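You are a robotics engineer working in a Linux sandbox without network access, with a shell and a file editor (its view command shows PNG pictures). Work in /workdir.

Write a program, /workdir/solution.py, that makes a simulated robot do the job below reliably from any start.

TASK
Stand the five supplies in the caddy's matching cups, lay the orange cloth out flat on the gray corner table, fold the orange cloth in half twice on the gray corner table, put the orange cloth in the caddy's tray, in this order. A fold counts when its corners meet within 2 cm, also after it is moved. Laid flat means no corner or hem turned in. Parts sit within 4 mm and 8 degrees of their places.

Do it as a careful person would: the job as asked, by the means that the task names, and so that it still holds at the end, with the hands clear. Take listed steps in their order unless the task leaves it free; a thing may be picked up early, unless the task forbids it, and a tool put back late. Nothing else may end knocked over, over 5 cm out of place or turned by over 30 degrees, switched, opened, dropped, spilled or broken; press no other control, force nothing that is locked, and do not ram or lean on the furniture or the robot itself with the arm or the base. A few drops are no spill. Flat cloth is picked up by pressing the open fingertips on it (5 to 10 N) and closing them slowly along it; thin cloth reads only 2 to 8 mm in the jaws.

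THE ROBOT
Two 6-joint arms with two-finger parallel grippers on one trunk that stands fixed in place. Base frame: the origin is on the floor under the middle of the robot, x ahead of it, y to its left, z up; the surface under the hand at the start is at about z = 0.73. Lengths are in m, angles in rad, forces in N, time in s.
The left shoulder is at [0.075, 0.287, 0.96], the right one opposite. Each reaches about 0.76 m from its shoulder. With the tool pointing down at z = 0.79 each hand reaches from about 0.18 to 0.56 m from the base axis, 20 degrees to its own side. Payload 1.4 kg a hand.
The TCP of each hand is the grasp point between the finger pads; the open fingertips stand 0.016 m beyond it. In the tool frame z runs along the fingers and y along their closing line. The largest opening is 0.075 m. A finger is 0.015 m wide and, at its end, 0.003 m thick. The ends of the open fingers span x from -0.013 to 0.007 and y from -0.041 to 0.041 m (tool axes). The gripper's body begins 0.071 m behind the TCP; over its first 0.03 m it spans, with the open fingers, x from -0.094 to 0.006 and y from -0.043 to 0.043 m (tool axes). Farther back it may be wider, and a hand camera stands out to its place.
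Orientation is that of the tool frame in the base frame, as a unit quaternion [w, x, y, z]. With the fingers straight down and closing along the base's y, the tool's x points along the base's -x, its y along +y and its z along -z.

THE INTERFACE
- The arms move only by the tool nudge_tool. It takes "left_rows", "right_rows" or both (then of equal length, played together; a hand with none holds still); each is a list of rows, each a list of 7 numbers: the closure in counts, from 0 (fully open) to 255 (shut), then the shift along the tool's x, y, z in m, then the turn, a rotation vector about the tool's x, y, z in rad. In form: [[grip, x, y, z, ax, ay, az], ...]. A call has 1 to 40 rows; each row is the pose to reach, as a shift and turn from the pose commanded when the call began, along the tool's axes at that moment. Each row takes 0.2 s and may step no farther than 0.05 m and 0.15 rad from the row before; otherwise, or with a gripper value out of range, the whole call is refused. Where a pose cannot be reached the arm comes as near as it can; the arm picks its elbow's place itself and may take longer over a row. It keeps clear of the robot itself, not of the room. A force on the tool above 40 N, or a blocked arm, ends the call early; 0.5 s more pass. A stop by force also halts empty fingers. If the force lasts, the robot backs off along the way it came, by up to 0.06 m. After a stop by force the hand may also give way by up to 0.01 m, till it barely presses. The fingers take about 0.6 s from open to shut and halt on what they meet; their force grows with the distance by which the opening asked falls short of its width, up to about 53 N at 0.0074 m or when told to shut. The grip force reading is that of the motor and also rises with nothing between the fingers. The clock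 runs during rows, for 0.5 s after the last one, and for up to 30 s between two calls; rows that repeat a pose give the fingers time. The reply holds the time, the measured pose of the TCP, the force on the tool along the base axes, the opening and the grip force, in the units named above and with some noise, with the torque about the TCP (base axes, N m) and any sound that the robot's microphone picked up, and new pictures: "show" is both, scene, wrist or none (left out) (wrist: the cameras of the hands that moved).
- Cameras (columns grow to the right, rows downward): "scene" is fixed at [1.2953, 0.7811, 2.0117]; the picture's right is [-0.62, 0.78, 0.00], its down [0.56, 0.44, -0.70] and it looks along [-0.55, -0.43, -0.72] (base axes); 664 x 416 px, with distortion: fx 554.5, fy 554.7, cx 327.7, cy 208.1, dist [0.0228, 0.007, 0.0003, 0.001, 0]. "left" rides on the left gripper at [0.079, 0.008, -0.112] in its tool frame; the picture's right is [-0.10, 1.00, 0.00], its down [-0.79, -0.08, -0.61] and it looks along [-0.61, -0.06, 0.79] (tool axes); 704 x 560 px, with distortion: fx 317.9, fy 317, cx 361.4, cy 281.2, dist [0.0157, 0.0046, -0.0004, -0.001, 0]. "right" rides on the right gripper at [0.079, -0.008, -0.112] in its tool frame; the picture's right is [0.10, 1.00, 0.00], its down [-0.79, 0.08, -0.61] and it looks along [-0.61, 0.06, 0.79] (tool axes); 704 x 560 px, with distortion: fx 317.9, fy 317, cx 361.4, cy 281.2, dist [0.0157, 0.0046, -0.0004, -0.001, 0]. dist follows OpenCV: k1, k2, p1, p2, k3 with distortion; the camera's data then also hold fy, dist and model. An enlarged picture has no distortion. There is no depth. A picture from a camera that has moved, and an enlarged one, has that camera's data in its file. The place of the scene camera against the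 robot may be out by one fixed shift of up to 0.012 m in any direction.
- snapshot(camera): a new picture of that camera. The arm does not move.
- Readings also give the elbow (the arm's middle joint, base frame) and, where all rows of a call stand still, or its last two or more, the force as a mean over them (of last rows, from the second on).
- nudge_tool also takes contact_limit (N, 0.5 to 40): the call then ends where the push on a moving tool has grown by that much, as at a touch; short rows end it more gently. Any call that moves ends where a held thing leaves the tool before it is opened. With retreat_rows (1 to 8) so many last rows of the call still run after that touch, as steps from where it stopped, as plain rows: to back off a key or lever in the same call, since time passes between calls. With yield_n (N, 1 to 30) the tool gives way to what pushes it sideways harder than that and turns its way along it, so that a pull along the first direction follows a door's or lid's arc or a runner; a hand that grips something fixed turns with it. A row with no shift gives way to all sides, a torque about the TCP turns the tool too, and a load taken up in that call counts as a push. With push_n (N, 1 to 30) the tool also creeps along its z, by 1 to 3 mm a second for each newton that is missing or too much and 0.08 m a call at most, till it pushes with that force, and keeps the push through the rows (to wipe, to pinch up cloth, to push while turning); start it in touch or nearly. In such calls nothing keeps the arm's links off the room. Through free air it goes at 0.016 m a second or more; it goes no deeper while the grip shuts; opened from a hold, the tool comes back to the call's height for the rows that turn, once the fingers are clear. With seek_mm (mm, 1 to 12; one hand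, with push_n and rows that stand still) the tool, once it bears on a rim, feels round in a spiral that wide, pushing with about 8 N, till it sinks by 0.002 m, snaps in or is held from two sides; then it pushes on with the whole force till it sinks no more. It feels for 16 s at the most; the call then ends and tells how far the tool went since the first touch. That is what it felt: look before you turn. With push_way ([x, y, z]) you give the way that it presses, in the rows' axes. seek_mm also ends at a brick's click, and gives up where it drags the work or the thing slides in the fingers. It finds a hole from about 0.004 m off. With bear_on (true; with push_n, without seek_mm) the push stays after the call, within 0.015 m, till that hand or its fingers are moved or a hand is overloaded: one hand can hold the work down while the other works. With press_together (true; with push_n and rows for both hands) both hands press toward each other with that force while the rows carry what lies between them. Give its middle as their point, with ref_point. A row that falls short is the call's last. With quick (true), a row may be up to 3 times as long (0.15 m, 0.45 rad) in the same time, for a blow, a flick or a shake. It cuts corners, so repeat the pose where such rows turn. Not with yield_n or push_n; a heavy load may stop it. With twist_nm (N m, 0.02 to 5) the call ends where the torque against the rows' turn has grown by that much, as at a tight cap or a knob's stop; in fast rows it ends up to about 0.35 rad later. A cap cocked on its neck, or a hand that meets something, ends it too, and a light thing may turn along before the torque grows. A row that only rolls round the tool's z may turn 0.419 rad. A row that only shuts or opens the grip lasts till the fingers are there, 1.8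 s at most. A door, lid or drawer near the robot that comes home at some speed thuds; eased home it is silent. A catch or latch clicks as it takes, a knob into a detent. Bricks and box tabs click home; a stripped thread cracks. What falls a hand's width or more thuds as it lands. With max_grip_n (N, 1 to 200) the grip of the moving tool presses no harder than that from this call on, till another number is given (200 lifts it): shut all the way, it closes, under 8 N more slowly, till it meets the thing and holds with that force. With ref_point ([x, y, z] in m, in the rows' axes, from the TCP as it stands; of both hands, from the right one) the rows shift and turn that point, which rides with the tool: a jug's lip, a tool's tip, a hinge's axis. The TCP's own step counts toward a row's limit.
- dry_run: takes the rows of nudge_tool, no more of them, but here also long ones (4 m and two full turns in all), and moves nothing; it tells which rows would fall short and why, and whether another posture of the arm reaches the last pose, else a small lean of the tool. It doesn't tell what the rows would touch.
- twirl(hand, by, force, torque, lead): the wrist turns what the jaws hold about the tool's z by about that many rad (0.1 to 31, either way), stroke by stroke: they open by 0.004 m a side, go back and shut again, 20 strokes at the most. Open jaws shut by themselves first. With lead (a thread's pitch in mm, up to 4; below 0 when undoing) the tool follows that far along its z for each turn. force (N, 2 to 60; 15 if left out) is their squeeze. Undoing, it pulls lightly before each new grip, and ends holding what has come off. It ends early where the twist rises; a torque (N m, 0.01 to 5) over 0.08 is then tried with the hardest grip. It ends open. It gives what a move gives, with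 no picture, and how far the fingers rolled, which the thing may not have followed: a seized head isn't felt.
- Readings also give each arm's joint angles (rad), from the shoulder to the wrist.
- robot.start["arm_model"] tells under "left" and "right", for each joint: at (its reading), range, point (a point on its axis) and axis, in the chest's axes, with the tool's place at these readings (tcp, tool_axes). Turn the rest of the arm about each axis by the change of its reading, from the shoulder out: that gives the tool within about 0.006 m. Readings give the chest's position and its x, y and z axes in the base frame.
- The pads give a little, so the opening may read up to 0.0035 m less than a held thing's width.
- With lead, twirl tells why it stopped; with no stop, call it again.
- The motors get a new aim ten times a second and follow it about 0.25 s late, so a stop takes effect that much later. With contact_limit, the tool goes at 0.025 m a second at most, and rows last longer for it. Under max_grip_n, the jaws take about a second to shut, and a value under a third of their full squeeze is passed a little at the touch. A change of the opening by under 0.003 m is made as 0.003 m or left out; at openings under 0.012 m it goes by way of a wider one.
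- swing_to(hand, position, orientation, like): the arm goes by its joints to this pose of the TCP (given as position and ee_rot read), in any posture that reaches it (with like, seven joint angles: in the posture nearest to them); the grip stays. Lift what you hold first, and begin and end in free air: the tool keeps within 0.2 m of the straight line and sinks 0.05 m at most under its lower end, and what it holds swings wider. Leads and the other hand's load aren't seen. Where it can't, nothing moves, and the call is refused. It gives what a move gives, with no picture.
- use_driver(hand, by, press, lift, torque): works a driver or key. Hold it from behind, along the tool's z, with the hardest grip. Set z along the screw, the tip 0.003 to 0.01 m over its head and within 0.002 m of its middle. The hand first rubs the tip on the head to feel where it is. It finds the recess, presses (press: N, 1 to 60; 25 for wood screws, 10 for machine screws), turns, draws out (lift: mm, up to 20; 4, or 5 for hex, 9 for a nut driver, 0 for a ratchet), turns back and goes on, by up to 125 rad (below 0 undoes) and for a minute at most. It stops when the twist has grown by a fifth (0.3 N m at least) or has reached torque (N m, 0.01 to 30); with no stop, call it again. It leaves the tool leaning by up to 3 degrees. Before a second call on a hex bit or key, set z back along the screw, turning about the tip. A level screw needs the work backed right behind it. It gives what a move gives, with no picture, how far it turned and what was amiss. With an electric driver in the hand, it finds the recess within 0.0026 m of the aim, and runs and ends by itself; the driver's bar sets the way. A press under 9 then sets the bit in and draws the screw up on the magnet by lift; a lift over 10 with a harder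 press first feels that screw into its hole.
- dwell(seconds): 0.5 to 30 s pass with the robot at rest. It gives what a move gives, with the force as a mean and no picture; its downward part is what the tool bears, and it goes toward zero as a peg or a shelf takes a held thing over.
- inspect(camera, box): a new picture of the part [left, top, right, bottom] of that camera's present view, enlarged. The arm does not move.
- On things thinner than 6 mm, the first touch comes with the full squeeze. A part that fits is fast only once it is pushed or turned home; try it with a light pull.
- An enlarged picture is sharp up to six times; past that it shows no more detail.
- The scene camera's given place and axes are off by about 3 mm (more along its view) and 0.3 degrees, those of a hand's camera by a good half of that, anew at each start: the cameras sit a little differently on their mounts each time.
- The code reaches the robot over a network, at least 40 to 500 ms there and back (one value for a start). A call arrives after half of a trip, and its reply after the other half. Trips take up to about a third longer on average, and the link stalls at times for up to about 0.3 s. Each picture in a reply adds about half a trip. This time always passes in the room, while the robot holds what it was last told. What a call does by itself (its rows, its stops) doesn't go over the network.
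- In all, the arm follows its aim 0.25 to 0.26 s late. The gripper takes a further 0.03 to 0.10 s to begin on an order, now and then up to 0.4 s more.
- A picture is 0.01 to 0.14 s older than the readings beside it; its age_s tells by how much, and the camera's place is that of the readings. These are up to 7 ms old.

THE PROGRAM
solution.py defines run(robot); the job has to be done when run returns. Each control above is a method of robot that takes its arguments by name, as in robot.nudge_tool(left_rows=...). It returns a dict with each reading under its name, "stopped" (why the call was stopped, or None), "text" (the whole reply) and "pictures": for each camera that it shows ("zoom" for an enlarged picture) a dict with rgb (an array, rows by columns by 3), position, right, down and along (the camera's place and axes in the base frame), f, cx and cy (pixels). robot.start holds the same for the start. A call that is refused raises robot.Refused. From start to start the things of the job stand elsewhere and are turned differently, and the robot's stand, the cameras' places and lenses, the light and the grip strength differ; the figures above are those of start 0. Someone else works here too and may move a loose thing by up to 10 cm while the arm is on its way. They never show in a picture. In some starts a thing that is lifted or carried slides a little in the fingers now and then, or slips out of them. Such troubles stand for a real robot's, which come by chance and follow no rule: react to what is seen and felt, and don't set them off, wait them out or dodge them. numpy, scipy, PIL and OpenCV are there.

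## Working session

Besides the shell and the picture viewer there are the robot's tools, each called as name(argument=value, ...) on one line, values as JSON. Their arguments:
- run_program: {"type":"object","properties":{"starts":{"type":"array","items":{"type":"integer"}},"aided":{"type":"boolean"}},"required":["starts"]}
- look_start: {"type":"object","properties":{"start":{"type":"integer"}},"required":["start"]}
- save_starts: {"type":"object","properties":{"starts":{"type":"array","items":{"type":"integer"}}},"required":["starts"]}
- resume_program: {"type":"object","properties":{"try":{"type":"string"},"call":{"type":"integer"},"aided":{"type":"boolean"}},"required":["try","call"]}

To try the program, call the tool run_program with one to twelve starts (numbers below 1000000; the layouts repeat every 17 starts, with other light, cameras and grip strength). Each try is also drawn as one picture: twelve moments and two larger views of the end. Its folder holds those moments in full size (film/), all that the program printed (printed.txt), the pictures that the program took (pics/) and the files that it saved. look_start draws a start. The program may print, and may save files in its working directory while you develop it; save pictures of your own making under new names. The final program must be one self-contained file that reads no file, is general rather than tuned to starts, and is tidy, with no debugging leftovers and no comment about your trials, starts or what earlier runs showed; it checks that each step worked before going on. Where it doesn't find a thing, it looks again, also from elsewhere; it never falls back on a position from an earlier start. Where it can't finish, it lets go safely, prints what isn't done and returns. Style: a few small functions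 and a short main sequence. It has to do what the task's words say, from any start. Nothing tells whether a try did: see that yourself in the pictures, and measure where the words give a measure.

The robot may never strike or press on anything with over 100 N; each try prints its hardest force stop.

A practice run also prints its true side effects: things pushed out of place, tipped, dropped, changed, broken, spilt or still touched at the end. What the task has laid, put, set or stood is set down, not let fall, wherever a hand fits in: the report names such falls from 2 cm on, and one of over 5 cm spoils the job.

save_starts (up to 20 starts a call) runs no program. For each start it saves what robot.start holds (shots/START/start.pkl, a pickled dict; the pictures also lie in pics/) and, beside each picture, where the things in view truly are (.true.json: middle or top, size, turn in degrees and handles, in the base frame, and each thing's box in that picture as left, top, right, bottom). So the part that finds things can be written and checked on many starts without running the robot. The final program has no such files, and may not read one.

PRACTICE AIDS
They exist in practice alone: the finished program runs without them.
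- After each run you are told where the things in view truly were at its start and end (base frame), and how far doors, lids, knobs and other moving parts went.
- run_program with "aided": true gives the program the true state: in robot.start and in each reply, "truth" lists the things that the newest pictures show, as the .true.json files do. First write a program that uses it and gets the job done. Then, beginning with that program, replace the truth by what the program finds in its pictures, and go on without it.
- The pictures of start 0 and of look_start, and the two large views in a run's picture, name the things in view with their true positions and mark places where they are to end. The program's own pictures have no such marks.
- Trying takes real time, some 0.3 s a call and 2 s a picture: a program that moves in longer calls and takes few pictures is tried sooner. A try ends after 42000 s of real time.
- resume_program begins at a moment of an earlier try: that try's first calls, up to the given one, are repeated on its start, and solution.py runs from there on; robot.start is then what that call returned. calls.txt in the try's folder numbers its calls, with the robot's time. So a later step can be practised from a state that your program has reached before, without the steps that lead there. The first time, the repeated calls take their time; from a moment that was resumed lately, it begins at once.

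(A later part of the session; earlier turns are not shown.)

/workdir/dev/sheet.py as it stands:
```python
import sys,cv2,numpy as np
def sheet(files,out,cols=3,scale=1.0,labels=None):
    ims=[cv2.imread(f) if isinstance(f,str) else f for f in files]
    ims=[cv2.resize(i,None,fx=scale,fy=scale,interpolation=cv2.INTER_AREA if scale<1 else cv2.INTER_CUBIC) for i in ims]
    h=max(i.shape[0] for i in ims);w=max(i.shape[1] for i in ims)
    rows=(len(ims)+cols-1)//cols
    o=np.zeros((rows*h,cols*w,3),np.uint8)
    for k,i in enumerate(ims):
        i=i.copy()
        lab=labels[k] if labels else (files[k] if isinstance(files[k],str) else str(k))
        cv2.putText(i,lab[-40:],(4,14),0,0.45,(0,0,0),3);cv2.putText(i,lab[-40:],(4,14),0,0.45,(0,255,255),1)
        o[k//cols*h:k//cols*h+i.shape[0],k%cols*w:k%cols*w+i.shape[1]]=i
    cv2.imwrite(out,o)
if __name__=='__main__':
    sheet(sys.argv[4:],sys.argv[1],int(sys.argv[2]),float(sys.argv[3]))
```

run_program(starts=[0,18,36,54,72,90,108,126,144,162,180,198], aided=true)

```text
start 0: the program ran to its end; ended at 414 s after 275 calls; force stops 0; side effects: none; picture: runs/030_start0/film.png
truly, at the start (base frame, m): green caddy middle [0.383, -0.144, 0.742], turned -97.0 degrees; alcohol bottle middle [0.412, -0.538, 0.748], turned -1.0 degrees; glue stick middle [0.354, -0.466, 0.778], turned -104.0 degrees; grease jar middle [0.279, -0.436, 0.758], turned -84.0 degrees; needle tube middle [0.349, -0.388, 0.773], turned -84.0 degrees; oil bottle middle [0.42, -0.341, 0.771], turned -84.0 degrees; orange cloth middle [0.554, 0.382, 0.731], its own corners [[0.41, 0.551, 0.731], [0.387, 0.249, 0.731], [0.689, 0.22, 0.731], [0.709, 0.519, 0.714]], 100% lying open; gray corner table top [0.456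, -0.085, 0.73], turned -90.0 degrees; caddy's tray top [0.348, -0.14, 0.734], turned -97.0 degrees; supplies board middle [0.349, -0.388, 0.736], turned -84.0 degrees; teal t-shirt middle [0.529, -0.59, 0.772], its own corners (two of the hem, then the upper outer ends) [[0.434, -0.6, 0.732], [0.55, -0.577, 0.731], [0.434, -0.664, 0.74], [0.452, -0.527, 0.733]], the middle of its top edge [0.613, -0.642, 0.74], 11% lying open
truly, at the end (base frame, m): green caddy middle [0.383, -0.144, 0.742], turned -97.0 degrees; alcohol bottle middle [0.412, -0.538, 0.748], turned -1.0 degrees; glue stick middle [0.354, -0.466, 0.778], turned -104.0 degrees; grease jar middle [0.279, -0.436, 0.758], turned -84.0 degrees; needle tube middle [0.349, -0.388, 0.773], turned -84.0 degrees; oil bottle middle [0.42, -0.341, 0.771], turned -84.0 degrees; orange cloth middle [0.348, -0.135, 0.742], its own corners [[0.45, -0.079, 0.744], [0.431, -0.081, 0.767], [0.257, -0.2, 0.749], [0.42, -0.086, 0.735]], 30% lying open; gray corner table top [0.456, -0.085, 0.73], turned -90.0 degrees; caddy's tray top [0.348, -0.14, 0.734], turned -97.0 degrees; supplies board middle [0.349, -0.388, 0.736], turned -84.0 degrees; teal t-shirt middle [0.529, -0.59, 0.772], its own corners (two of the hem, then the upper outer ends) [[0.434, -0.6, 0.732], [0.55, -0.577, 0.731], [0.434, -0.664, 0.74], [0.452, -0.527, 0.733]], the middle of its top edge [0.613, -0.642, 0.74], 11% lying open

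start 18: the program ran to its end; ended at 448 s after 265 calls; force stops 0; side effects: none; picture: runs/030_start18/film.png
truly, at the start (base frame, m): green caddy middle [0.437, -0.204, 0.742], turned -76.0 degrees; alcohol bottle middle [0.362, -0.483, 0.783], turned -87.0 degrees; glue stick middle [0.363, -0.407, 0.778], turned -93.0 degrees; grease jar middle [0.413, -0.549, 0.756], turned -146.0 degrees; needle tube middle [0.436, -0.451, 0.773], turned -93.0 degrees; oil bottle middle [0.513, -0.415, 0.771], turned -93.0 degrees; orange cloth middle [0.563, 0.342, 0.731], its own corners [[0.365, 0.441, 0.731], [0.461, 0.155, 0.731], [0.751, 0.246, 0.731], [0.655, 0.532, 0.733]], 100% lying open; gray corner table top [0.526, -0.156, 0.73], turned -90.0 degrees; caddy's tray top [0.403, -0.212, 0.734], turned -76.0 degrees; supplies board middle [0.436, -0.451, 0.736], turned -93.0 degrees; teal t-shirt middle [0.6, -0.661, 0.772], its own corners (two of the hem, then the upper outer ends) [[0.504, -0.671, 0.732], [0.621, -0.648, 0.731], [0.505, -0.735, 0.74], [0.523, -0.597, 0.733]], the middle of its top edge [0.683, -0.713, 0.74], 11% lying open
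truly, at the end (base frame, m): green caddy middle [0.437, -0.204, 0.742], turned -76.0 degrees; alcohol bottle middle [0.362, -0.483, 0.783], turned -87.0 degrees; glue stick middle [0.329, -0.411, 0.751], turned -89.0 degrees; grease jar middle [0.413, -0.549, 0.756], turned -146.0 degrees; needle tube middle [0.436, -0.451, 0.773], turned -93.0 degrees; oil bottle middle [0.513, -0.415, 0.771], turned -93.0 degrees; orange cloth middle [0.407, -0.217, 0.742], its own corners [[0.485, -0.149, 0.742], [0.481, -0.15, 0.746], [0.475, -0.139, 0.745], [0.474, -0.17, 0.735]], 28% lying open; gray corner table top [0.526, -0.156, 0.73], turned -90.0 degrees; caddy's tray top [0.403, -0.212, 0.734], turned -76.0 degrees; supplies board middle [0.436, -0.451, 0.736], turned -93.0 degrees

start 36: the program ran to its end; ended at 423 s after 285 calls; force stops 0; side effects: none; picture: runs/030_start36/film.png
truly, at the start (base frame, m): green caddy middle [0.367, -0.24, 0.742], turned -72.0 degrees; alcohol bottle middle [0.32, -0.617, 0.783], turned 25.0 degrees; glue stick middle [0.296, -0.568, 0.778], turned 34.0 degrees; grease jar middle [0.224, -0.615, 0.756], turned 144.0 degrees; needle tube middle [0.34, -0.543, 0.773], turned -102.0 degrees; oil bottle middle [0.422, -0.52, 0.771], turned -102.0 degrees; orange cloth middle [0.479, 0.28, 0.731], its own corners [[0.323, 0.438, 0.731], [0.322, 0.136, 0.731], [0.626, 0.129, 0.731], [0.626, 0.431, 0.733]], 100% lying open; gray corner table top [0.456, -0.226, 0.73], turned -90.0 degrees; caddy's tray top [0.333, -0.251, 0.734], turned -72.0 degrees; supplies board middle [0.34, -0.543, 0.736], turned -102.0 degrees
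truly, at the end (base frame, m): green caddy middle [0.367, -0.24, 0.742], turned -72.0 degrees; alcohol bottle middle [0.32, -0.617, 0.783], turned 25.0 degrees; glue stick middle [0.296, -0.568, 0.778], turned 34.0 degrees; grease jar middle [0.224, -0.615, 0.756], turned 144.0 degrees; needle tube middle [0.34, -0.543, 0.773], turned -102.0 degrees; oil bottle middle [0.422, -0.52, 0.771], turned -102.0 degrees; orange cloth middle [0.344, -0.242, 0.741], its own corners [[0.396, -0.163, 0.742], [0.425, -0.182, 0.77], [0.424, -0.179, 0.773], [0.375, -0.174, 0.735]], 29% lying open; gray corner table top [0.456, -0.226, 0.73], turned -90.0 degrees; caddy's tray top [0.333, -0.251, 0.734], turned -72.0 degrees; supplies board middle [0.34, -0.543, 0.736], turned -102.0 degrees

start 54: the program ran to its end; ended at 421 s after 274 calls; force stops 4, the hardest at 47 N; side effects: none; picture: runs/030_start54/film.png
truly, at the start (base frame, m): green caddy middle [0.33, -0.234, 0.742], turned -78.0 degrees; alcohol bottle middle [0.491, -0.486, 0.748], turned -91.0 degrees; glue stick middle [0.31, -0.553, 0.778], turned -151.0 degrees; grease jar middle [0.21, -0.584, 0.756], turned 16.0 degrees; needle tube middle [0.299, -0.495, 0.773], turned -94.0 degrees; oil bottle middle [0.336, -0.634, 0.74], turned -4.0 degrees; orange cloth middle [0.435, 0.264, 0.731], its own corners [[0.356, 0.471, 0.731], [0.233, 0.195, 0.731], [0.508, 0.066, 0.731], [0.63, 0.342, 0.733]], 100% lying open; gray corner table top [0.42, -0.191, 0.73], turned -90.0 degrees; caddy's tray top [0.296, -0.241, 0.734], turned -78.0 degrees; supplies board middle [0.299, -0.495, 0.736], turned -94.0 degrees; teal t-shirt middle [0.493, -0.696, 0.772], its own corners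 (two of the hem, then the upper outer ends) [[0.398, -0.706, 0.732], [0.515, -0.683, 0.731], [0.399, -0.77, 0.74], [0.417, -0.633, 0.733]], the middle of its top edge [0.577, -0.749, 0.74], 11% lying open
truly, at the end (base frame, m): green caddy middle [0.33, -0.234, 0.742], turned -78.0 degrees; alcohol bottle middle [0.491, -0.486, 0.748], turned -91.0 degrees; glue stick middle [0.31, -0.553, 0.778], turned -151.0 degrees; grease jar middle [0.21, -0.584, 0.756], turned 16.0 degrees; needle tube middle [0.299, -0.495, 0.773], turned -94.0 degrees; oil bottle middle [0.336, -0.634, 0.74], turned -4.0 degrees; orange cloth middle [0.505, 0.18, 0.735], its own corners [[0.576, 0.256, 0.732], [0.561, 0.26, 0.751], [0.561, 0.253, 0.748], [0.567, 0.25, 0.731]], 28% lying open; gray corner table top [0.42, -0.191, 0.73], turned -90.0 degrees; caddy's tray top [0.296, -0.241, 0.734], turned -78.0 degrees; supplies board middle [0.299, -0.495, 0.736], turned -94.0 degrees; teal t-shirt middle [0.493, -0.696, 0.772], its own corners (two of the hem, then the upper outer ends) [[0.398, -0.706, 0.732], [0.515, -0.683, 0.731], [0.399, -0.77, 0.74], [0.417, -0.633, 0.733]], the middle of its top edge [0.577, -0.749, 0.74], 11% lying open

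start 72: the program ran to its end; ended at 465 s after 258 calls; force stops 4, the hardest at 46 N; side effects: none; picture: runs/030_start72/film.png
truly, at the start (base frame, m): green caddy middle [0.433, -0.077, 0.742], turned -71.0 degrees; alcohol bottle middle [0.362, -0.584, 0.748], turned 0.0 degrees; glue stick middle [0.442, -0.556, 0.743], turned -178.0 degrees; grease jar middle [0.257, -0.513, 0.758], turned 166.0 degrees; needle tube middle [0.36, -0.433, 0.773], turned -87.0 degrees; oil bottle middle [0.433, -0.389, 0.771], turned -87.0 degrees; orange cloth middle [0.574, 0.335, 0.731], its own corners [[0.425, 0.499, 0.731], [0.411, 0.197, 0.731], [0.714, 0.177, 0.731], [0.728, 0.479, 0.733]], 100% lying open; gray corner table top [0.491, -0.12, 0.73], turned -90.0 degrees; caddy's tray top [0.4, -0.088, 0.734], turned -71.0 degrees; supplies board middle [0.361, -0.433, 0.736], turned -87.0 degrees
truly, at the end (base frame, m): green caddy middle [0.433, -0.077, 0.742], turned -71.0 degrees; alcohol bottle middle [0.362, -0.584, 0.748], turned 0.0 degrees; glue stick middle [0.442, -0.556, 0.743], turned -178.0 degrees; grease jar middle [0.257, -0.513, 0.758], turned 166.0 degrees; needle tube middle [0.36, -0.433, 0.773], turned -87.0 degrees; oil bottle middle [0.433, -0.389, 0.771], turned -87.0 degrees; orange cloth middle [0.438, -0.115, 0.754], its own corners [[0.483, -0.039, 0.754], [0.492, -0.047, 0.773], [0.483, -0.043, 0.755], [0.485, -0.108, 0.742]], 18% lying open; gray corner table top [0.491, -0.12, 0.73], turned -90.0 degrees; caddy's tray top [0.4, -0.088, 0.734], turned -71.0 degrees; supplies board middle [0.361, -0.433, 0.736], turned -87.0 degrees; teal t-shirt middle [0.564, -0.625, 0.772], its own corners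 (two of the hem, then the upper outer ends) [[0.469, -0.635, 0.732], [0.586, -0.613, 0.731], [0.47, -0.7, 0.74], [0.488, -0.562, 0.733]], the middle of its top edge [0.648, -0.678, 0.74], 11% lying open

start 90: the program ran to its end; ended at 434 s after 281 calls; force stops 4, the hardest at 40 N; side effects: none; picture: runs/030_start90/film.png
truly, at the start (base frame, m): green caddy middle [0.367, -0.172, 0.742], turned -87.0 degrees; alcohol bottle middle [0.51, -0.393, 0.748], turned -82.0 degrees; glue stick middle [0.253, -0.408, 0.778], turned -87.0 degrees; grease jar middle [0.258, -0.488, 0.758], turned -87.0 degrees; needle tube middle [0.33, -0.444, 0.773], turned -87.0 degrees; oil bottle middle [0.318, -0.507, 0.771], turned 61.0 degrees; orange cloth middle [0.467, 0.307, 0.731], its own corners [[0.262, 0.392, 0.731], [0.379, 0.113, 0.731], [0.661, 0.224, 0.731], [0.545, 0.503, 0.733]], 100% lying open; gray corner table top [0.456, -0.156, 0.73], turned -90.0 degrees; caddy's tray top [0.332, -0.174, 0.734], turned -87.0 degrees; supplies board middle [0.33, -0.444, 0.736], turned -87.0 degrees; teal t-shirt middle [0.529, -0.661, 0.772], its own corners (two of the hem, then the upper outer ends) [[0.434, -0.671, 0.732], [0.55, -0.648, 0.731], [0.434, -0.735, 0.74], [0.452, -0.597, 0.733]], the middle of its top edge [0.613, -0.713, 0.74], 11% lying open
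truly, at the end (base frame, m): green caddy middle [0.367, -0.172, 0.742], turned -87.0 degrees; alcohol bottle middle [0.51, -0.393, 0.748], turned -82.0 degrees; glue stick middle [0.253, -0.408, 0.778], turned -87.0 degrees; grease jar middle [0.258, -0.488, 0.758], turned -87.0 degrees; needle tube middle [0.33, -0.444, 0.773], turned -87.0 degrees; oil bottle middle [0.318, -0.507, 0.771], turned 61.0 degrees; orange cloth middle [0.357, -0.169, 0.748], its own corners [[0.413, -0.105, 0.735], [0.42, -0.082, 0.746], [0.391, -0.069, 0.735], [0.407, -0.138, 0.735]], 28% lying open; gray corner table top [0.456, -0.156, 0.73], turned -90.0 degrees; caddy's tray top [0.332, -0.174, 0.734], turned -87.0 degrees; supplies board middle [0.33, -0.444, 0.736], turned -87.0 degrees; teal t-shirt middle [0.529, -0.661, 0.772], its own corners (two of the hem, then the upper outer ends) [[0.434, -0.671, 0.732], [0.55, -0.648, 0.731], [0.434, -0.735, 0.74], [0.452, -0.597, 0.733]], the middle of its top edge [0.613, -0.713, 0.74], 11% lying open

start 108: the program ran to its end; ended at 405 s after 267 calls; force stops 1, the hardest at 40 N; side effects: none; picture: runs/030_start108/film.png
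truly, at the start (base frame, m): green caddy middle [0.414, -0.076, 0.742], turned -111.0 degrees; alcohol bottle middle [0.546, -0.496, 0.748], turned 86.0 degrees; glue stick middle [0.226, -0.506, 0.772], turned -94.0 degrees; grease jar middle [0.313, -0.508, 0.757], turned 144.0 degrees; needle tube middle [0.361, -0.42, 0.773], turned -90.0 degrees; oil bottle middle [0.436, -0.38, 0.771], turned -90.0 degrees; orange cloth middle [0.576, 0.319, 0.731], its own corners [[0.451, 0.501, 0.731], [0.396, 0.204, 0.731], [0.694, 0.144, 0.731], [0.748, 0.441, 0.733]], 100% lying open; gray corner table top [0.491, -0.12, 0.73], turned -90.0 degrees; caddy's tray top [0.381, -0.064, 0.734], turned -111.0 degrees; supplies board middle [0.361, -0.42, 0.736], turned -90.0 degrees; teal t-shirt middle [0.564, -0.625, 0.772], its own corners (two of the hem, then the upper outer ends) [[0.469, -0.635, 0.732], [0.586, -0.613, 0.731], [0.47, -0.7, 0.74], [0.488, -0.562, 0.733]], the middle of its top edge [0.648, -0.678, 0.74], 11% lying open
truly, at the end (base frame, m): green caddy middle [0.414, -0.076, 0.742], turned -111.0 degrees; alcohol bottle middle [0.546, -0.496, 0.748], turned 86.0 degrees; glue stick middle [0.226, -0.506, 0.772], turned -94.0 degrees; grease jar middle [0.313, -0.508, 0.757], turned 144.0 degrees; needle tube middle [0.361, -0.42, 0.773], turned -90.0 degrees; oil bottle middle [0.436, -0.38, 0.771], turned -90.0 degrees; orange cloth middle [0.39, -0.079, 0.739], its own corners [[0.485, -0.062, 0.76], [0.484, -0.063, 0.762], [0.478, -0.049, 0.754], [0.475, -0.084, 0.756]], 27% lying open; gray corner table top [0.491, -0.12, 0.73], turned -90.0 degrees; caddy's tray top [0.381, -0.064, 0.734], turned -111.0 degrees; supplies board middle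 [0.361, -0.42, 0.736], turned -90.0 degrees; teal t-shirt middle [0.564, -0.625, 0.772], its own corners (two of the hem, then the upper outer ends) [[0.469, -0.635, 0.732], [0.586, -0.613, 0.731], [0.47, -0.7, 0.74], [0.488, -0.562, 0.733]], the middle of its top edge [0.648, -0.678, 0.74], 11% lying open

start 126: the program ran to its end; ended at 481 s after 263 calls; force stops 1, the hardest at 40 N; side effects: bed cloth is still touched; picture: runs/030_start126/film.png
truly, at the start (base frame, m): green caddy middle [0.366, -0.118, 0.742], turned -70.0 degrees; alcohol bottle middle [0.396, -0.557, 0.777], turned -10.0 degrees; glue stick middle [0.458, -0.519, 0.778], turned -8.0 degrees; grease jar middle [0.238, -0.557, 0.752], turned 30.0 degrees; needle tube middle [0.364, -0.444, 0.773], turned -102.0 degrees; oil bottle middle [0.344, -0.509, 0.771], turned -2.0 degrees; orange cloth middle [0.465, 0.316, 0.731], its own corners [[0.301, 0.465, 0.731], [0.315, 0.163, 0.731], [0.619, 0.172, 0.731], [0.604, 0.474, 0.733]], 100% lying open; gray corner table top [0.456, -0.156, 0.73], turned -90.0 degrees; caddy's tray top [0.333, -0.13, 0.734], turned -70.0 degrees; supplies board middle [0.364, -0.444, 0.736], turned -102.0 degrees
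truly, at the end (base frame, m): green caddy middle [0.366, -0.118, 0.742], turned -70.0 degrees; alcohol bottle middle [0.396, -0.557, 0.777], turned -10.0 degrees; glue stick middle [0.458, -0.519, 0.778], turned -8.0 degrees; grease jar middle [0.238, -0.557, 0.752], turned 30.0 degrees; needle tube middle [0.364, -0.444, 0.773], turned -102.0 degrees; oil bottle middle [0.344, -0.509, 0.771], turned -2.0 degrees; orange cloth middle [0.338, -0.13, 0.746], its own corners [[0.405, -0.077, 0.735], [0.413, -0.055, 0.758], [0.408, -0.054, 0.756], [0.414, -0.094, 0.735]], 26% lying open; gray corner table top [0.456, -0.156, 0.73], turned -90.0 degrees; caddy's tray top [0.333, -0.13, 0.734], turned -70.0 degrees; supplies board middle [0.364, -0.444, 0.736], turned -102.0 degrees
ended TimeUp()

start 144: the program ran to its end; ended at 386 s after 252 calls; force stops 0; side effects: none; picture: runs/030_start144/film.png
truly, at the start (base frame, m): green caddy middle [0.349, -0.195, 0.742], turned -96.0 degrees; alcohol bottle middle [0.386, -0.565, 0.783], turned 32.0 degrees; glue stick middle [0.22, -0.447, 0.778], turned -90.0 degrees; grease jar middle [0.182, -0.56, 0.758], turned 28.0 degrees; needle tube middle [0.295, -0.487, 0.773], turned -90.0 degrees; oil bottle middle [0.295, -0.611, 0.74], turned 4.0 degrees; orange cloth middle [0.526, 0.305, 0.73], its own corners [[0.389, 0.48, 0.731], [0.354, 0.179, 0.731], [0.655, 0.138, 0.731], [0.662, 0.41, 0.674]], 100% lying open; gray corner table top [0.42, -0.191, 0.73], turned -90.0 degrees; caddy's tray top [0.315, -0.191, 0.734], turned -96.0 degrees; supplies board middle [0.295, -0.487, 0.736], turned -90.0 degrees; teal t-shirt middle [0.493, -0.696, 0.772], its own corners (two of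 the hem, then the upper outer ends) [[0.398, -0.706, 0.732], [0.515, -0.683, 0.731], [0.399, -0.77, 0.74], [0.417, -0.633, 0.733]], the middle of its top edge [0.577, -0.749, 0.74], 11% lying open
truly, at the end (base frame, m): green caddy middle [0.349, -0.195, 0.742], turned -96.0 degrees; alcohol bottle middle [0.386, -0.565, 0.783], turned 32.0 degrees; glue stick middle [0.22, -0.447, 0.778], turned -90.0 degrees; grease jar middle [0.182, -0.56, 0.758], turned 28.0 degrees; needle tube middle [0.295, -0.487, 0.773], turned -90.0 degrees; oil bottle middle [0.295, -0.611, 0.74], turned 4.0 degrees; orange cloth middle [0.32, -0.19, 0.739], its own corners [[0.409, -0.138, 0.736], [0.407, -0.127, 0.748], [0.399, -0.122, 0.749], [0.398, -0.146, 0.735]], 29% lying open; gray corner table top [0.42, -0.191, 0.73], turned -90.0 degrees; caddy's tray top [0.315, -0.191, 0.734], turned -96.0 degrees; supplies board middle [0.295, -0.487, 0.736], turned -90.0 degrees; teal t-shirt middle [0.493, -0.696, 0.772], its own corners (two of the hem, then the upper outer ends) [[0.398, -0.706, 0.732], [0.515, -0.683, 0.731], [0.399, -0.77, 0.74], [0.417, -0.633, 0.733]], the middle of its top edge [0.577, -0.749, 0.74], 11% lying open

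start 162: the program ran to its end; ended at 110 s after 67 calls; force stops 0; side effects: bed cloth is still touched; picture: runs/030_start162/film.png
truly, at the start (base frame, m): green caddy middle [0.37, -0.129, 0.742], turned -68.0 degrees; alcohol bottle middle [0.528, -0.44, 0.748], turned -96.0 degrees; glue stick middle [0.202, -0.548, 0.772], turned -51.0 degrees; grease jar middle [0.289, -0.539, 0.756], turned -14.0 degrees; needle tube middle [0.337, -0.444, 0.773], turned -87.0 degrees; oil bottle middle [0.419, -0.56, 0.765], turned -41.0 degrees; orange cloth middle [0.549, 0.335, 0.73], its own corners [[0.386, 0.485, 0.731], [0.4, 0.183, 0.731], [0.704, 0.192, 0.731], [0.672, 0.476, 0.689]], 100% lying open; gray corner table top [0.456, -0.156, 0.73], turned -90.0 degrees; caddy's tray top [0.337, -0.143, 0.734], turned -68.0 degrees; supplies board middle [0.337, -0.444, 0.736], turned -87.0 degrees; teal t-shirt middle [0.529, -0.661, 0.772], its own corners (two of the hem, then the upper outer ends) [[0.434, -0.671, 0.732], [0.55, -0.648, 0.731], [0.434, -0.735, 0.74], [0.452, -0.597, 0.733]], the middle of its top edge [0.613, -0.713, 0.74], 11% lying open
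truly, at the end (base frame, m): green caddy middle [0.37, -0.129, 0.742], turned -68.0 degrees; alcohol bottle middle [0.528, -0.44, 0.748], turned -96.0 degrees; glue stick middle [0.202, -0.548, 0.772], turned -51.0 degrees; grease jar middle [0.289, -0.539, 0.756], turned -14.0 degrees; needle tube middle [0.337, -0.444, 0.773], turned -87.0 degrees; oil bottle middle [0.419, -0.56, 0.765], turned -41.0 degrees; orange cloth middle [0.443, 0.247, 0.735], its own corners [[0.294, 0.391, 0.731], [0.329, 0.09, 0.731], [0.582, 0.106, 0.731], [0.555, 0.407, 0.733]], 89% lying open; caddy's tray top [0.337, -0.143, 0.734], turned -68.0 degrees
ended Failed('pitched')

start 180: the program ran to its end; ended at 436 s after 256 calls; force stops 4, the hardest at 40 N; side effects: none; picture: runs/030_start180/film.png
truly, at the start (base frame, m): green caddy middle [0.381, -0.235, 0.742], turned -94.0 degrees; alcohol bottle middle [0.399, -0.608, 0.748], turned 179.0 degrees; glue stick middle [0.19, -0.554, 0.772], turned 122.0 degrees; grease jar middle [0.282, -0.534, 0.758], turned 28.0 degrees; needle tube middle [0.325, -0.455, 0.773], turned -90.0 degrees; oil bottle middle [0.452, -0.471, 0.765], turned 20.0 degrees; orange cloth middle [0.47, 0.351, 0.731], its own corners [[0.298, 0.491, 0.731], [0.33, 0.19, 0.731], [0.633, 0.217, 0.731], [0.6, 0.517, 0.733]], 100% lying open; gray corner table top [0.456, -0.156, 0.73], turned -90.0 degrees; caddy's tray top [0.346, -0.233, 0.734], turned -94.0 degrees; supplies board middle [0.325, -0.455, 0.736], turned -90.0 degrees; teal t-shirt middle [0.529, -0.661, 0.772], its own corners (two of the hem, then the upper outer ends) [[0.434, -0.671, 0.732], [0.55, -0.648, 0.731], [0.434, -0.735, 0.74],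 [0.452, -0.597, 0.733]], the middle of its top edge [0.613, -0.713, 0.74], 11% lying open
truly, at the end (base frame, m): green caddy middle [0.381, -0.235, 0.742], turned -94.0 degrees; alcohol bottle middle [0.399, -0.608, 0.748], turned 179.0 degrees; glue stick middle [0.19, -0.554, 0.772], turned 122.0 degrees; grease jar middle [0.282, -0.534, 0.758], turned 28.0 degrees; needle tube middle [0.325, -0.455, 0.773], turned -90.0 degrees; oil bottle middle [0.452, -0.471, 0.765], turned 20.0 degrees; orange cloth middle [0.393, -0.275, 0.755], its own corners [[0.441, -0.208, 0.754], [0.469, -0.205, 0.753], [0.462, -0.201, 0.764], [0.437, -0.23, 0.744]], 18% lying open; gray corner table top [0.456, -0.156, 0.73], turned -90.0 degrees; caddy's tray top [0.346, -0.233, 0.734], turned -94.0 degrees; supplies board middle [0.325, -0.455, 0.736], turned -90.0 degrees; teal t-shirt middle [0.529, -0.661, 0.772], its own corners (two of the hem, then the upper outer ends) [[0.434, -0.671, 0.732], [0.55, -0.648, 0.731], [0.434, -0.735, 0.74], [0.452, -0.597, 0.733]], the middle of its top edge [0.613, -0.713, 0.74], 11% lying open

start 198: the program ran to its end; ended at 394 s after 265 calls; force stops 3, the hardest at 40 N; side effects: none; picture: runs/030_start198/film.png
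truly, at the start (base frame, m): green caddy middle [0.324, -0.187, 0.742], turned -94.0 degrees; alcohol bottle middle [0.369, -0.512, 0.783], turned -86.0 degrees; glue stick middle [0.241, -0.617, 0.743], turned 4.0 degrees; grease jar middle [0.341, -0.571, 0.756], turned -36.0 degrees; needle tube middle [0.292, -0.477, 0.773], turned -86.0 degrees; oil bottle middle [0.428, -0.473, 0.765], turned 171.0 degrees; orange cloth middle [0.436, 0.296, 0.731], its own corners [[0.289, 0.461, 0.731], [0.272, 0.16, 0.731], [0.575, 0.137, 0.731], [0.591, 0.439, 0.733]], 100% lying open; gray corner table top [0.42, -0.191, 0.73], turned -90.0 degrees; caddy's tray top [0.289, -0.185, 0.734], turned -94.0 degrees; supplies board middle [0.292, -0.477, 0.736], turned -86.0 degrees; teal t-shirt middle [0.493, -0.696, 0.772], its own corners (two of the hem, then the upper outer ends) [[0.398, -0.706, 0.732], [0.515, -0.683, 0.731], [0.399, -0.77, 0.74], [0.417, -0.633, 0.733]], the middle of its top edge [0.577, -0.749, 0.74], 11% lying open
truly, at the end (base frame, m): green caddy middle [0.324, -0.187, 0.742], turned -94.0 degrees; alcohol bottle middle [0.369, -0.512, 0.783], turned -86.0 degrees; glue stick middle [0.241, -0.617, 0.743], turned 4.0 degrees; grease jar middle [0.341, -0.571, 0.756], turned -36.0 degrees; needle tube middle [0.292, -0.477, 0.773], turned -86.0 degrees; oil bottle middle [0.428, -0.473, 0.765], turned 171.0 degrees; orange cloth middle [0.323, -0.187, 0.742], its own corners [[0.389, -0.121, 0.737], [0.419, -0.131, 0.759], [0.395, -0.113, 0.759], [0.366, -0.136, 0.74]], 30% lying open; gray corner table top [0.42, -0.191, 0.73], turned -90.0 degrees; caddy's tray top [0.289, -0.185, 0.734], turned -94.0 degrees; supplies board middle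 [0.292, -0.477, 0.736], turned -86.0 degrees; teal t-shirt middle [0.493, -0.696, 0.772], its own corners (two of the hem, then the upper outer ends) [[0.398, -0.706, 0.732], [0.515, -0.683, 0.731], [0.399, -0.77, 0.74], [0.417, -0.633, 0.733]], the middle of its top edge [0.577, -0.749, 0.74], 11% lying open
```

```bash
cd /workdir; for s in 0 18 36 54 72 90; do echo == $s; grep -v "pinch\|drawn\|rolled\| one \| spot" runs/030_start$s/log.txt | cut -c1-170; done
```

```text
== 0
45 depth 11 short 0 [13,35] | slope 35 deep 24 grip 200 press 2 steep 70
116 fold1 [[-13,5],[-8,7]] top 30
178  seen [1,0] [[-5,-5],[-12,-17]] width 162
192 up [[-6,-3,-1],[-18,-19,-24]] span 118
206 down [41,54] B [455,243] A [[-25,-11,12],[-115,-118,16]] B [[5,5],[-5,-4]]
217 fold2 =217 [[26,60,1],[16,50,1],[19,30,23],[-62,-140,12]] top 34
225 packet sides [149,177,142,145] mid [418,143] yaw 13
244  nose [440,81] [406,243] len 169
272  scoop r 44 h -3 tip [23,9,-2] 1 moved [3,0] w 2.9 [32,3,2] 
290  scoop l 35 h 0 tip [22,0,2] -2 moved [6,1] w 2.1 [31,9,18] 
294  hang 60 70 [2.9,2.1] [[6,-17,-145],[2,-16,-129],[28,-15,-127],[-8,-146,37]]
300 aheld =213 [[53,38,1],[15,21,1],[35,46,21],[-102,-104,39]] top 45
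300  laid 40 40
311 relaid =218 [[51,44,1],[15,23,1],[34,50,21],[-98,-115,16]] top 44
338  nose [412,79] [395,248] len 172
365  scoop r 44 h -3 tip [21,7,-3] 3 moved [2,0] w 2.3 [34,-1,2] 
389  scoop l 40 h -1 tip [22,-1,0] 2 moved [3,0] w 3.4 [29,6,11] 
396  hang 70 70 [2.3,3.2] [[17,5,-138],[-1,-7,-108],[42,0,-114],[-12,-150,30]]
403 bheld =215 [[52,41,16],[24,30,5],[27,38,38],[-102,-108,42]] top 51
403  laid 64 58
414 tray =227 [[61,32,14],[31,25,5],[42,30,37],[-132,-89,19]] top 39
== 18
48 depth 14 short 0 [18,25] | slope 35 deep 24 grip 200 press 2 steep 70
132 fold1 [[16,3],[-8,3]] top 27
179  seen [-1,-2] [[-3,-24],[-5,-9]] width 138
194 up [[-7,-8,0],[-10,-1,11]] span 108
210 down [44,48] B [442,256] A [[-20,-21,15],[-15,-15,23]] B [[16,-3],[10,-10]]
231 fold2 =21 [[1,9,2],[-6,3,1],[4,-4,18],[2,-6,18]] top 34
240 packet sides [124,152,154,164] mid [419,174] yaw -4
262  nose [423,90] [413,258] len 166
292  scoop r 40 h -2 tip [24,5,-2] 3 moved [0,0] w 3.5 [33,-2,4] 
312  scoop l 44 h -3 tip [8,-5,-3] 15 moved [7,-2] w 3.5 [23,5,9] 
316  hang 64 70 [3.5,3.2] [[7,-12,-138],[1,-20,-133],[22,-25,-128],[16,-20,-124]]
324 aheld =18 [[5,7,1],[-3,-5,1],[2,1,15],[-4,-3,14]] top 43
324  laid 40 40
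335 relaid =16 [[5,7,1],[-3,-5,1],[2,1,13],[-3,-2,12]] top 43
370  nose [436,81] [404,239] len 169
400  scoop r 40 h -2 tip [23,7,-2] 1 moved [0,0] w 3.5 [33,4,4] 
420  scoop l 44 h -3 tip [22,3,0] 3 moved [5,-2] w 4.1 [29,10,9] 
429  hang 70 68 [3.5,4.1] [[35,-3,-99],[31,-17,-96],[60,-17,-83],[56,-8,-80]]
435 MOVE fell short
436 bheld =34 [[7,2,12],[-5,-19,5],[4,2,15],[-5,14,14]] top 66
436  laid 58 58
440 MOVE fell short
448 tray =32 [[6,3,12],[-5,-18,5],[2,2,16],[-4,13,15]] top 42
== 36
41 depth 11 short -4 [22,20] | slope 35 deep 24 grip 15 press 2 steep 70
119 fold1 [[-4,5],[-5,8]] top 14
180  seen [-2,-3] [[6,8],[-1,3]] width 155
195 up [[-3,8,-5],[-6,8,4]] span 127
209 down [40,54] B [448,250] A [[-13,-2,16],[-8,-2,23]] B [[10,-1],[4,-8]]
221 fold2 =35 [[-5,-1,1],[-12,-7,1],[8,5,25],[10,4,26]] top 31
229 packet sides [170,145,167,157] mid [443,156] yaw 6
248  nose [456,61] [421,241] len 173
276  scoop r 40 h -1 tip [20,8,0] 5 moved [0,0] w 0.8 [30,1,2] 
296  scoop l 40 h 2 tip [0,-3,3] 14 moved [1,0] w 4.2 [9,7,16] 
300  hang 60 70 [0.8,3.9] [[0,-21,-131],[0,-27,-120],[17,-35,-153],[16,-37,-144]]
306 aheld =111 [[-51,8,1],[-55,2,2],[56,-7,6],[49,-4,7]] top 34
306  laid 40 40
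317 relaid =111 [[-52,4,1],[-55,-3,3],[56,-2,6],[49,1,7]] top 24
348  nose [443,72] [422,251] len 182
377  scoop r 40 h -1 tip [20,8,0] 4 moved [7,2] w 0.5 [30,-1,4] 
397  scoop l 35 h 3 tip [22,-1,14] 2 moved [8,2] w 3.9 [31,5,17] 
405  hang 70 70 [0.0,3.9] [[4,8,-122],[2,8,-106],[27,-17,-148],[27,-9,-139]]
413 bheld =62 [[-8,12,14],[-30,4,5],[19,-10,41],[18,-6,44]] top 45
413  laid 84 64
423 tray =62 [[-9,11,12],[-30,1,5],[20,-8,40],[19,-5,43]] top 43
== 54
45 depth 14 short 0 [13,35] | slope 35 deep 24 grip 15 press 0 steep 70
126 fold1 [[-2,6],[-5,9]] top 14
189  seen [1,-1] [[9,3],[1,0]] width 149
206 up [[-4,2,1],[-6,5,10]] span 122
220 down [41,54] B [452,243] A [[-24,-10,12],[-17,-7,20]] B [[11,-2],[3,-7]]
240 fold2 =25 [[9,4,2],[1,-3,1],[-6,3,22],[-3,-4,17]] top 32
248 packet sides [122,153,152,154] mid [419,152] yaw 10
267  nose [451,80] [410,246] len 160
287 MOVE stopped in row 6 (right hand): the force on the tool passed its limit at 40 N (the reading
295  scoop r 35 h 5 tip [-9,5,8] 0 moved [2,-2] w 0.9 [6,2,28] 
309 MOVE stopped in row 9 (left hand): the force on the tool passed its limit at 47 N (the readings
316  scoop l 40 h -2 tip [-13,-6,1] 1 moved [2,-1] w 0.0 [2,1,22] 
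320  hang 60 70 [0.9,0.0] [[19,8,-156],[9,2,-157],[4,13,-137],[3,6,-140]]
327 aheld =24 [[10,1,2],[0,-5,1],[-5,5,21],[-5,-1,18]] top 32
327  laid 40 40
337 relaid =24 [[10,2,2],[1,-5,1],[-5,5,21],[-5,-2,18]] top 32
346  nose [451,78] [410,246] len 161
367 MOVE stopped in row 6 (right hand): the force on the tool passed its limit at 42 N (the reading
375  scoop r 35 h 6 tip [-10,2,8] 1 moved [1,-1] w 0.0 [5,3,32] 
388 MOVE stopped in row 9 (left hand): the force on the tool passed its limit at 45 N (the readings
396  scoop l 40 h -2 tip [-13,-5,0] 0 moved [1,0] w 0.0 [1,2,21] 
404  hang 70 70 [0.0,0.0] [[196,423,-190],[187,417,-191],[181,427,-171],[181,420,-174]]
411 bheld =24 [[10,1,2],[1,-5,1],[-5,5,21],[-5,-2,18]] top 32
411  laid 84 72
416 MOVE fell short
421 tray =24 [[10,1,2],[1,-5,1],[-5,5,21],[-5,-2,18]] top 32
== 72
55 depth 11 short 0 [18,25] | slope 42 deep 24 grip 200 press 0 steep 70
142 fold1 [[-1,-2],[-42,22]] top 21
194  seen [1,-2] [[-4,7],[-2,5]] width 145
211 up [[-9,13,-2],[-6,11,4]] span 125
229 down [31,54] B [437,318] A [[-22,2,20],[-16,1,22]] B [[8,23],[10,-26]]
247 fold2 =49 [[-1,21,1],[-1,-28,1],[7,8,18],[-6,-2,21]] top 48
257 packet sides [123,154,156,160] mid [419,239] yaw 14
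279  nose [418,139] [404,309] len 162
304 MOVE stopped in row 7 (right hand): the force on the tool passed its limit at 40 N (the reading
314  scoop r 42 h 3 tip [-9,9,5] 0 moved [0,0] w 2.3 [7,2,23] 
329 MOVE stopped in row 8 (left hand): the force on the tool passed its limit at 46 N (the readings
338  scoop l 42 h -1 tip [-9,-4,1] 0 moved [0,-1] w 2.1 [5,0,22] 
344  hang 48 70 [2.1,2.1] [[16,22,-153],[2,-21,-144],[35,8,-141],[28,12,-128]]
352 aheld =64 [[12,18,1],[-18,-38,1],[10,8,16],[-4,12,13]] top 27
352  laid 47 47
365 relaid =63 [[11,19,1],[-16,-39,1],[9,9,16],[-6,11,13]] top 27
375  nose [414,149] [404,306] len 166
400 MOVE stopped in row 9 (right hand): the force on the tool passed its limit at 40 N (the reading
410  scoop r 42 h 3 tip [0,14,5] 0 moved [-1,-1] w 2.9 [16,2,23] 
426 MOVE stopped in row 7 (left hand): the force on the tool passed its limit at 40 N (the readings
435  scoop l 42 h 0 tip [-13,-3,1] -1 moved [0,0] w 0.0 [2,0,21] 
444  hang 70 70 [2.6,0.0] [[-12,-13,-169],[-4,-75,-149],[15,-20,-173],[-2,-30,-168]]
453 bheld =70 [[1,20,24],[-8,-48,12],[8,11,43],[-1,16,25]] top 54
453  laid 58 58
464 tray =70 [[-3,20,24],[-1,-49,12],[6,12,43],[-3,16,25]] top 54
== 90
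47 depth 14 short -4 [22,20] | slope 42 deep 24 grip 200 press 0 steep 70
119 fold1 [[-15,6],[-7,7]] top 28
185  seen [0,-1] [[1,6],[-6,-9]] width 163
199 up [[-8,13,0],[-7,10,8]] span 118
214 down [39,54] B [447,278] A [[-23,-1,18],[-15,-4,22]] B [[7,0],[6,-10]]
225 fold2 =39 [[6,1,2],[6,-11,1],[7,6,13],[-19,4,27]] top 27
234 packet sides [126,155,158,153] mid [440,158] yaw 21
254  nose [418,87] [403,253] len 164
275 MOVE stopped in row 7 (right hand): the force on the tool passed its limit at 40 N (the reading
283  scoop r 42 h 3 tip [-9,10,6] 1 moved [1,0] w 1.7 [6,2,22] 
297 MOVE stopped in row 8 (left hand): the force on the tool passed its limit at 40 N (the readings
304  scoop l 42 h 2 tip [-8,-4,4] 0 moved [1,0] w 0.0 [7,1,26] 
309  hang 60 70 [1.7,0.0] [[-43,-56,-156],[-40,-71,-156],[-40,-40,-152],[-64,-50,-156]]
315 aheld =43 [[5,-4,1],[3,-19,1],[16,8,8],[-24,14,1]] top 71
315  laid 47 47
326 relaid =43 [[6,-3,2],[5,-19,1],[16,10,6],[-25,12,1]] top 57
356  nose [424,94] [393,231] len 172
378 MOVE stopped in row 6 (right hand): the force on the tool passed its limit at 40 N (the reading
386  scoop r 42 h 3 tip [-12,4,6] 0 moved [1,-1] w 2.0 [2,1,22] 
408  scoop l 42 h 2 tip [0,-1,1] 16 moved [2,-1] w 2.5 [15,3,24] 
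415  hang 70 70 [2.0,2.2] [[-13,23,-132],[-13,3,-121],[26,41,-143],[16,61,-104]]
422 bheld =70 [[6,-7,5],[-1,-40,5],[11,17,16],[-15,30,5]] top 47
422  laid 64 64
434 tray =70 [[5,-6,5],[-1,-40,5],[12,16,16],[-17,30,5]] top 46
```

```bash
cd /workdir; for s in 108 126 144 162 180 198; do echo == $s; grep -v "pinch\|drawn\|rolled\| one \| spot" runs/030_start$s/log.txt | cut -c1-170; done; ls runs/030_start144/*.jpg
```

```text
== 108
46 depth 11 short 0 [13,35] | slope 42 deep 24 grip 15 press 2 steep 45
120 fold1 [[-2,-3],[-29,-1]] top 17
164  seen [0,-2] [[-4,-1],[-2,-4]] width 150
181 up [[-7,5,3],[-7,4,2]] span 130
194 down [38,54] B [444,298] A [[-19,-2,20],[-20,-3,18]] B [[-2,11],[4,-14]]
212 fold2 =36 [[1,7,1],[8,-17,1],[5,6,12],[-15,5,18]] top 26
220 packet sides [155,146,149,152] mid [404,216] yaw 17
240  nose [437,160] [430,317] len 170
267  scoop r 42 h 1 tip [19,9,1] 2 moved [-1,1] w 4.4 [34,-5,6] 
285  scoop l 42 h -1 tip [25,3,8] 1 moved [7,-4] w 11.6 [32,2,9] 
288  hang 45 45 [4.1,11.6] [[1,-11,-133],[-5,-42,-139],[18,4,-108],[25,12,-91]]
295 aheld =45 [[10,3,1],[7,-23,1],[-1,9,9],[-16,12,18]] top 33
295  laid 47 47
305 relaid =45 [[10,4,1],[10,-22,1],[-2,8,9],[-18,10,18]] top 30
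331  nose [428,157] [413,317] len 163
360  scoop r 42 h 1 tip [20,8,1] 5 moved [-1,0] w 3.7 [35,-4,7] 
373 MOVE stopped in row 8 (left hand): the force on the tool passed its limit at 40 N (the readings
379  scoop l 42 h -1 tip [-7,-1,0] 0 moved [-2,1] w 2.0 [0,-1,14] 
387  hang 45 45 [3.7,2.0] [[9,-26,-145],[-3,-52,-147],[23,-28,-136],[35,-17,-113]]
394 bheld =36 [[3,4,30],[2,-21,26],[3,3,32],[-8,14,24]] top 48
394  laid 58 58
405 tray =35 [[4,3,30],[-6,-20,26],[3,2,32],[-3,16,24]] top 34
== 126
54 depth 14 short 0 [18,25] | slope 42 deep 24 grip 15 press 2 steep 45
141 fold1 [[-9,6],[-6,8]] top 16
195  seen [1,0] [[-2,6],[-10,-3]] width 155
213 up [[-11,16,3],[-14,16,7]] span 119
232 down [40,54] B [431,267] A [[-23,1,22],[-21,3,26]] B [[5,5],[-1,-3]]
244 fold2 =32 [[1,-2,2],[-5,-10,1],[9,8,19],[-4,3,31]] top 34
255 packet sides [123,160,161,147] mid [398,188] yaw 10
279  nose [433,144] [418,301] len 167
315  scoop r 42 h -1 tip [23,7,-1] 4 moved [3,0] w 4.3 [34,0,8] 
340  scoop l 42 h 2 tip [25,2,11] 1 moved [8,-1] w 4.6 [36,3,17] 
345  hang 44 45 [4.3,4.6] [[17,4,-93],[22,-25,-115],[30,14,-117],[36,18,-100]]
353 aheld =37 [[-22,2,1],[4,-25,1],[14,11,2],[5,11,10]] top 37
353  laid 47 47
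366 relaid =38 [[-21,-1,1],[6,-25,1],[13,14,2],[4,12,11]] top 26
404  nose [424,139] [409,309] len 172
439  scoop r 42 h 0 tip [24,6,0] 2 moved [0,0] w 1.2 [37,-2,8] 
455 MOVE stopped in row 9 (left hand): the force on the tool passed its limit at 40 N (the readings
464  scoop l 42 h 3 tip [5,-1,4] -3 moved [1,0] w 3.5 [11,0,18] 
473  hang 45 45 [1.2,3.5] [[18,-12,-119],[20,-29,-128],[32,5,-132],[37,6,-118]]
== 144
45 depth 11 short -4 [22,20] | slope 35 deep 30 grip 200 press 2 steep 45
116 fold1 [[-5,4],[-8,8]] top 16
160  seen [-1,0] [[8,10],[1,4]] width 152
174 up [[0,9,-5],[-1,10,3]] span 126
189 down [41,54] B [454,253] A [[-14,1,18],[-8,2,24]] B [[13,0],[7,-10]]
204 fold2 =30 [[-2,-2,2],[-9,-12,1],[10,8,15],[0,7,17]] top 24
213 packet sides [165,143,161,157] mid [431,159] yaw 5
231  nose [427,85] [406,248] len 169
258  scoop r 35 h 3 tip [29,8,3] 2 moved [-1,1] w 3.0 [42,4,18] 
281  scoop l 35 h 5 tip [32,0,11] 2 moved [11,0] w 4.2 [40,6,18] 
285  hang 45 45 [3.0,4.2] [[7,8,-132],[1,0,-123],[26,20,-123],[35,26,-108]]
291 aheld =27 [[7,-5,1],[-13,-9,1],[9,3,14],[-3,11,18]] top 29
291  laid 40 40
302 relaid =27 [[8,-5,1],[-11,-10,1],[8,4,14],[-4,10,18]] top 27
310  nose [399,91] [396,247] len 169
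342  scoop r 35 h 3 tip [28,6,3] 4 moved [0,0] w 3.8 [41,-3,14] 
361  scoop l 35 h 5 tip [30,0,12] -1 moved [6,-4] w 4.2 [38,3,20] 
369  hang 45 45 [3.8,4.2] [[23,16,-118],[17,4,-111],[39,21,-111],[43,29,-96]]
375 bheld =27 [[6,-4,6],[-4,-13,5],[2,6,18],[-4,10,19]] top 49
375  laid 72 58
386 tray =27 [[6,-5,6],[-5,-13,5],[4,6,18],[-4,11,19]] top 22
== 162
51 depth 14 short 0 [13,35] | slope 35 deep 30 grip 200 press 0 steep 45
110 no pose right [389,111,730] 29
== 180
49 depth 11 short 0 [18,25] | slope 35 deep 30 grip 15 press 0 steep 45
132 fold1 [[-8,6],[-8,8]] top 14
181  seen [4,0] [[2,3],[-6,-5]] width 149
198 up [[-5,2,-3],[-7,3,5]] span 120
214 down [44,54] B [445,247] A [[-22,-6,18],[-16,-5,24]] B [[9,6],[5,-5]]
226 fold2 =25 [[-1,9,2],[-3,-2,1],[2,0,22],[3,-7,22]] top 34
236 packet sides [111,145,154,157] mid [442,144] yaw 21
258  nose [432,93] [405,252] len 157
282 MOVE stopped in row 5 (right hand): the force on the tool passed its limit at 40 N (the reading
291  scoop r 35 h 3 tip [-13,6,6] -1 moved [0,2] w 0.0 [1,4,27] 
306 MOVE stopped in row 8 (left hand): the force on the tool passed its limit at 40 N (the readings
314  scoop l 40 h 1 tip [-9,-5,3] 0 moved [1,2] w 0.0 [6,2,23] 
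319  hang 45 45 [0.0,0.0] [[-6,19,-150],[-13,10,-151],[4,3,-143],[-2,1,-139]]
327 aheld =14 [[2,6,2],[-4,-4,1],[4,0,11],[-1,-2,13]] top 26
327  laid 40 40
339 relaid =16 [[2,6,2],[-4,-4,1],[4,1,14],[-4,-2,14]] top 28
349  nose [421,101] [397,251] len 160
372 MOVE stopped in row 7 (right hand): the force on the tool passed its limit at 40 N (the reading
383  scoop r 35 h 3 tip [-7,11,6] 3 moved [1,-1] w 2.4 [6,5,27] 
398 MOVE stopped in row 8 (left hand): the force on the tool passed its limit at 40 N (the readings
407  scoop l 40 h 0 tip [-12,-5,2] 0 moved [1,0] w 0.0 [0,-1,21] 
416  hang 45 45 [2.4,0.0] [[20,-39,-178],[9,-51,-167],[49,-27,-162],[43,-27,-162]]
423 bheld =46 [[-9,2,22],[-11,-20,13],[18,6,29],[2,12,44]] top 62
423  laid 64 58
435 tray =43 [[-11,3,24],[-15,-19,14],[17,6,23],[10,10,34]] top 57
== 198
46 depth 14 short -4 [22,20] | slope 35 deep 30 grip 15 press 0 steep 45
122 fold1 [[-2,4],[-7,10]] top 16
166  seen [-1,-1] [[4,7],[-3,2]] width 151
181 up [[-7,11,-1],[-10,12,7]] span 122
195 down [44,59] B [440,240] A [[-15,1,21],[-10,1,28]] B [[17,2],[11,-7]]
209 fold2 =29 [[-1,-5,2],[-6,-14,1],[11,8,11],[-3,10,14]] top 22
218 packet sides [156,147,160,154] mid [427,144] yaw 18
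236  nose [427,80] [408,252] len 168
257 MOVE stopped in row 9 (right hand): the force on the tool passed its limit at 40 N (the reading
266  scoop r 35 h 1 tip [2,12,3] 0 moved [0,-1] w 3.2 [15,4,21] 
286  scoop l 40 h 2 tip [15,-2,2] 9 moved [17,-15] w 3.2 [19,9,10] 
290  hang 45 45 [3.2,3.2] [[14,-7,-134],[5,-21,-132],[29,-16,-153],[29,4,-126]]
297 aheld =52 [[-2,4,1],[-24,-19,1],[24,0,5],[2,15,6]] top 33
297  laid 40 44
307 relaid =53 [[-2,5,1],[-22,-22,1],[25,3,5],[0,16,6]] top 25
315  nose [406,93] [407,252] len 176
338 MOVE stopped in row 9 (right hand): the force on the tool passed its limit at 40 N (the reading
347  scoop r 35 h 1 tip [0,13,3] 0 moved [0,0] w 2.8 [15,4,27] 
360 MOVE stopped in row 9 (left hand): the force on the tool passed its limit at 40 N (the readings
368  scoop l 40 h 2 tip [-2,-4,4] 0 moved [0,0] w 2.4 [8,1,19] 
376  hang 45 45 [2.8,2.4] [[15,25,-129],[3,-4,-119],[37,14,-153],[37,32,-124]]
383 bheld =55 [[-3,4,7],[-25,-13,10],[27,-3,28],[1,12,29]] top 46
383  laid 76 64
393 tray =56 [[-3,4,7],[-26,-11,10],[27,-6,29],[3,12,29]] top 48
runs/030_start144/z01_flat.jpg
runs/030_start144/z02_drawn.jpg
runs/030_start144/z03_fold1.jpg
runs/030_start144/z04_before.jpg
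runs/030_start144/z05_up.jpg
runs/030_start144/z06_apex.jpg
runs/030_start144/z07_down.jpg
runs/030_start144/z08_fold2.jpg
runs/030_start144/z09_a0.jpg
runs/030_start144/z10_ain.jpg
runs/030_start144/z11_ashut.jpg
runs/030_start144/z12_ain.jpg
runs/030_start144/z13_ashut.jpg
runs/030_start144/z14_ahang.jpg
runs/030_start144/z15_aheld.jpg
runs/030_start144/z16_relaid.jpg
runs/030_start144/z17_b0.jpg
runs/030_start144/z18_bin.jpg
runs/030_start144/z19_bshut.jpg
runs/030_start144/z20_bin.jpg
runs/030_start144/z21_bshut.jpg
runs/030_start144/z22_bhang.jpg
runs/030_start144/z23_bheld.jpg
runs/030_start144/z24_tray.jpg
```

```bash
cd /workdir; python dev/sheet.py /tmp/a.png 4 .53 runs/030_start144/z{08,09,10,11,12,13,14,15,16,22,23,24}*.jpg runs/030_start18/z{08,14,16,24}*.jpg; python dev/sheet.py /tmp/b.png 4 .53 runs/030_start{0,18,36,54,72,90,108,126,144,180,198}/z08*.jpg
```

```text
(no output)
```

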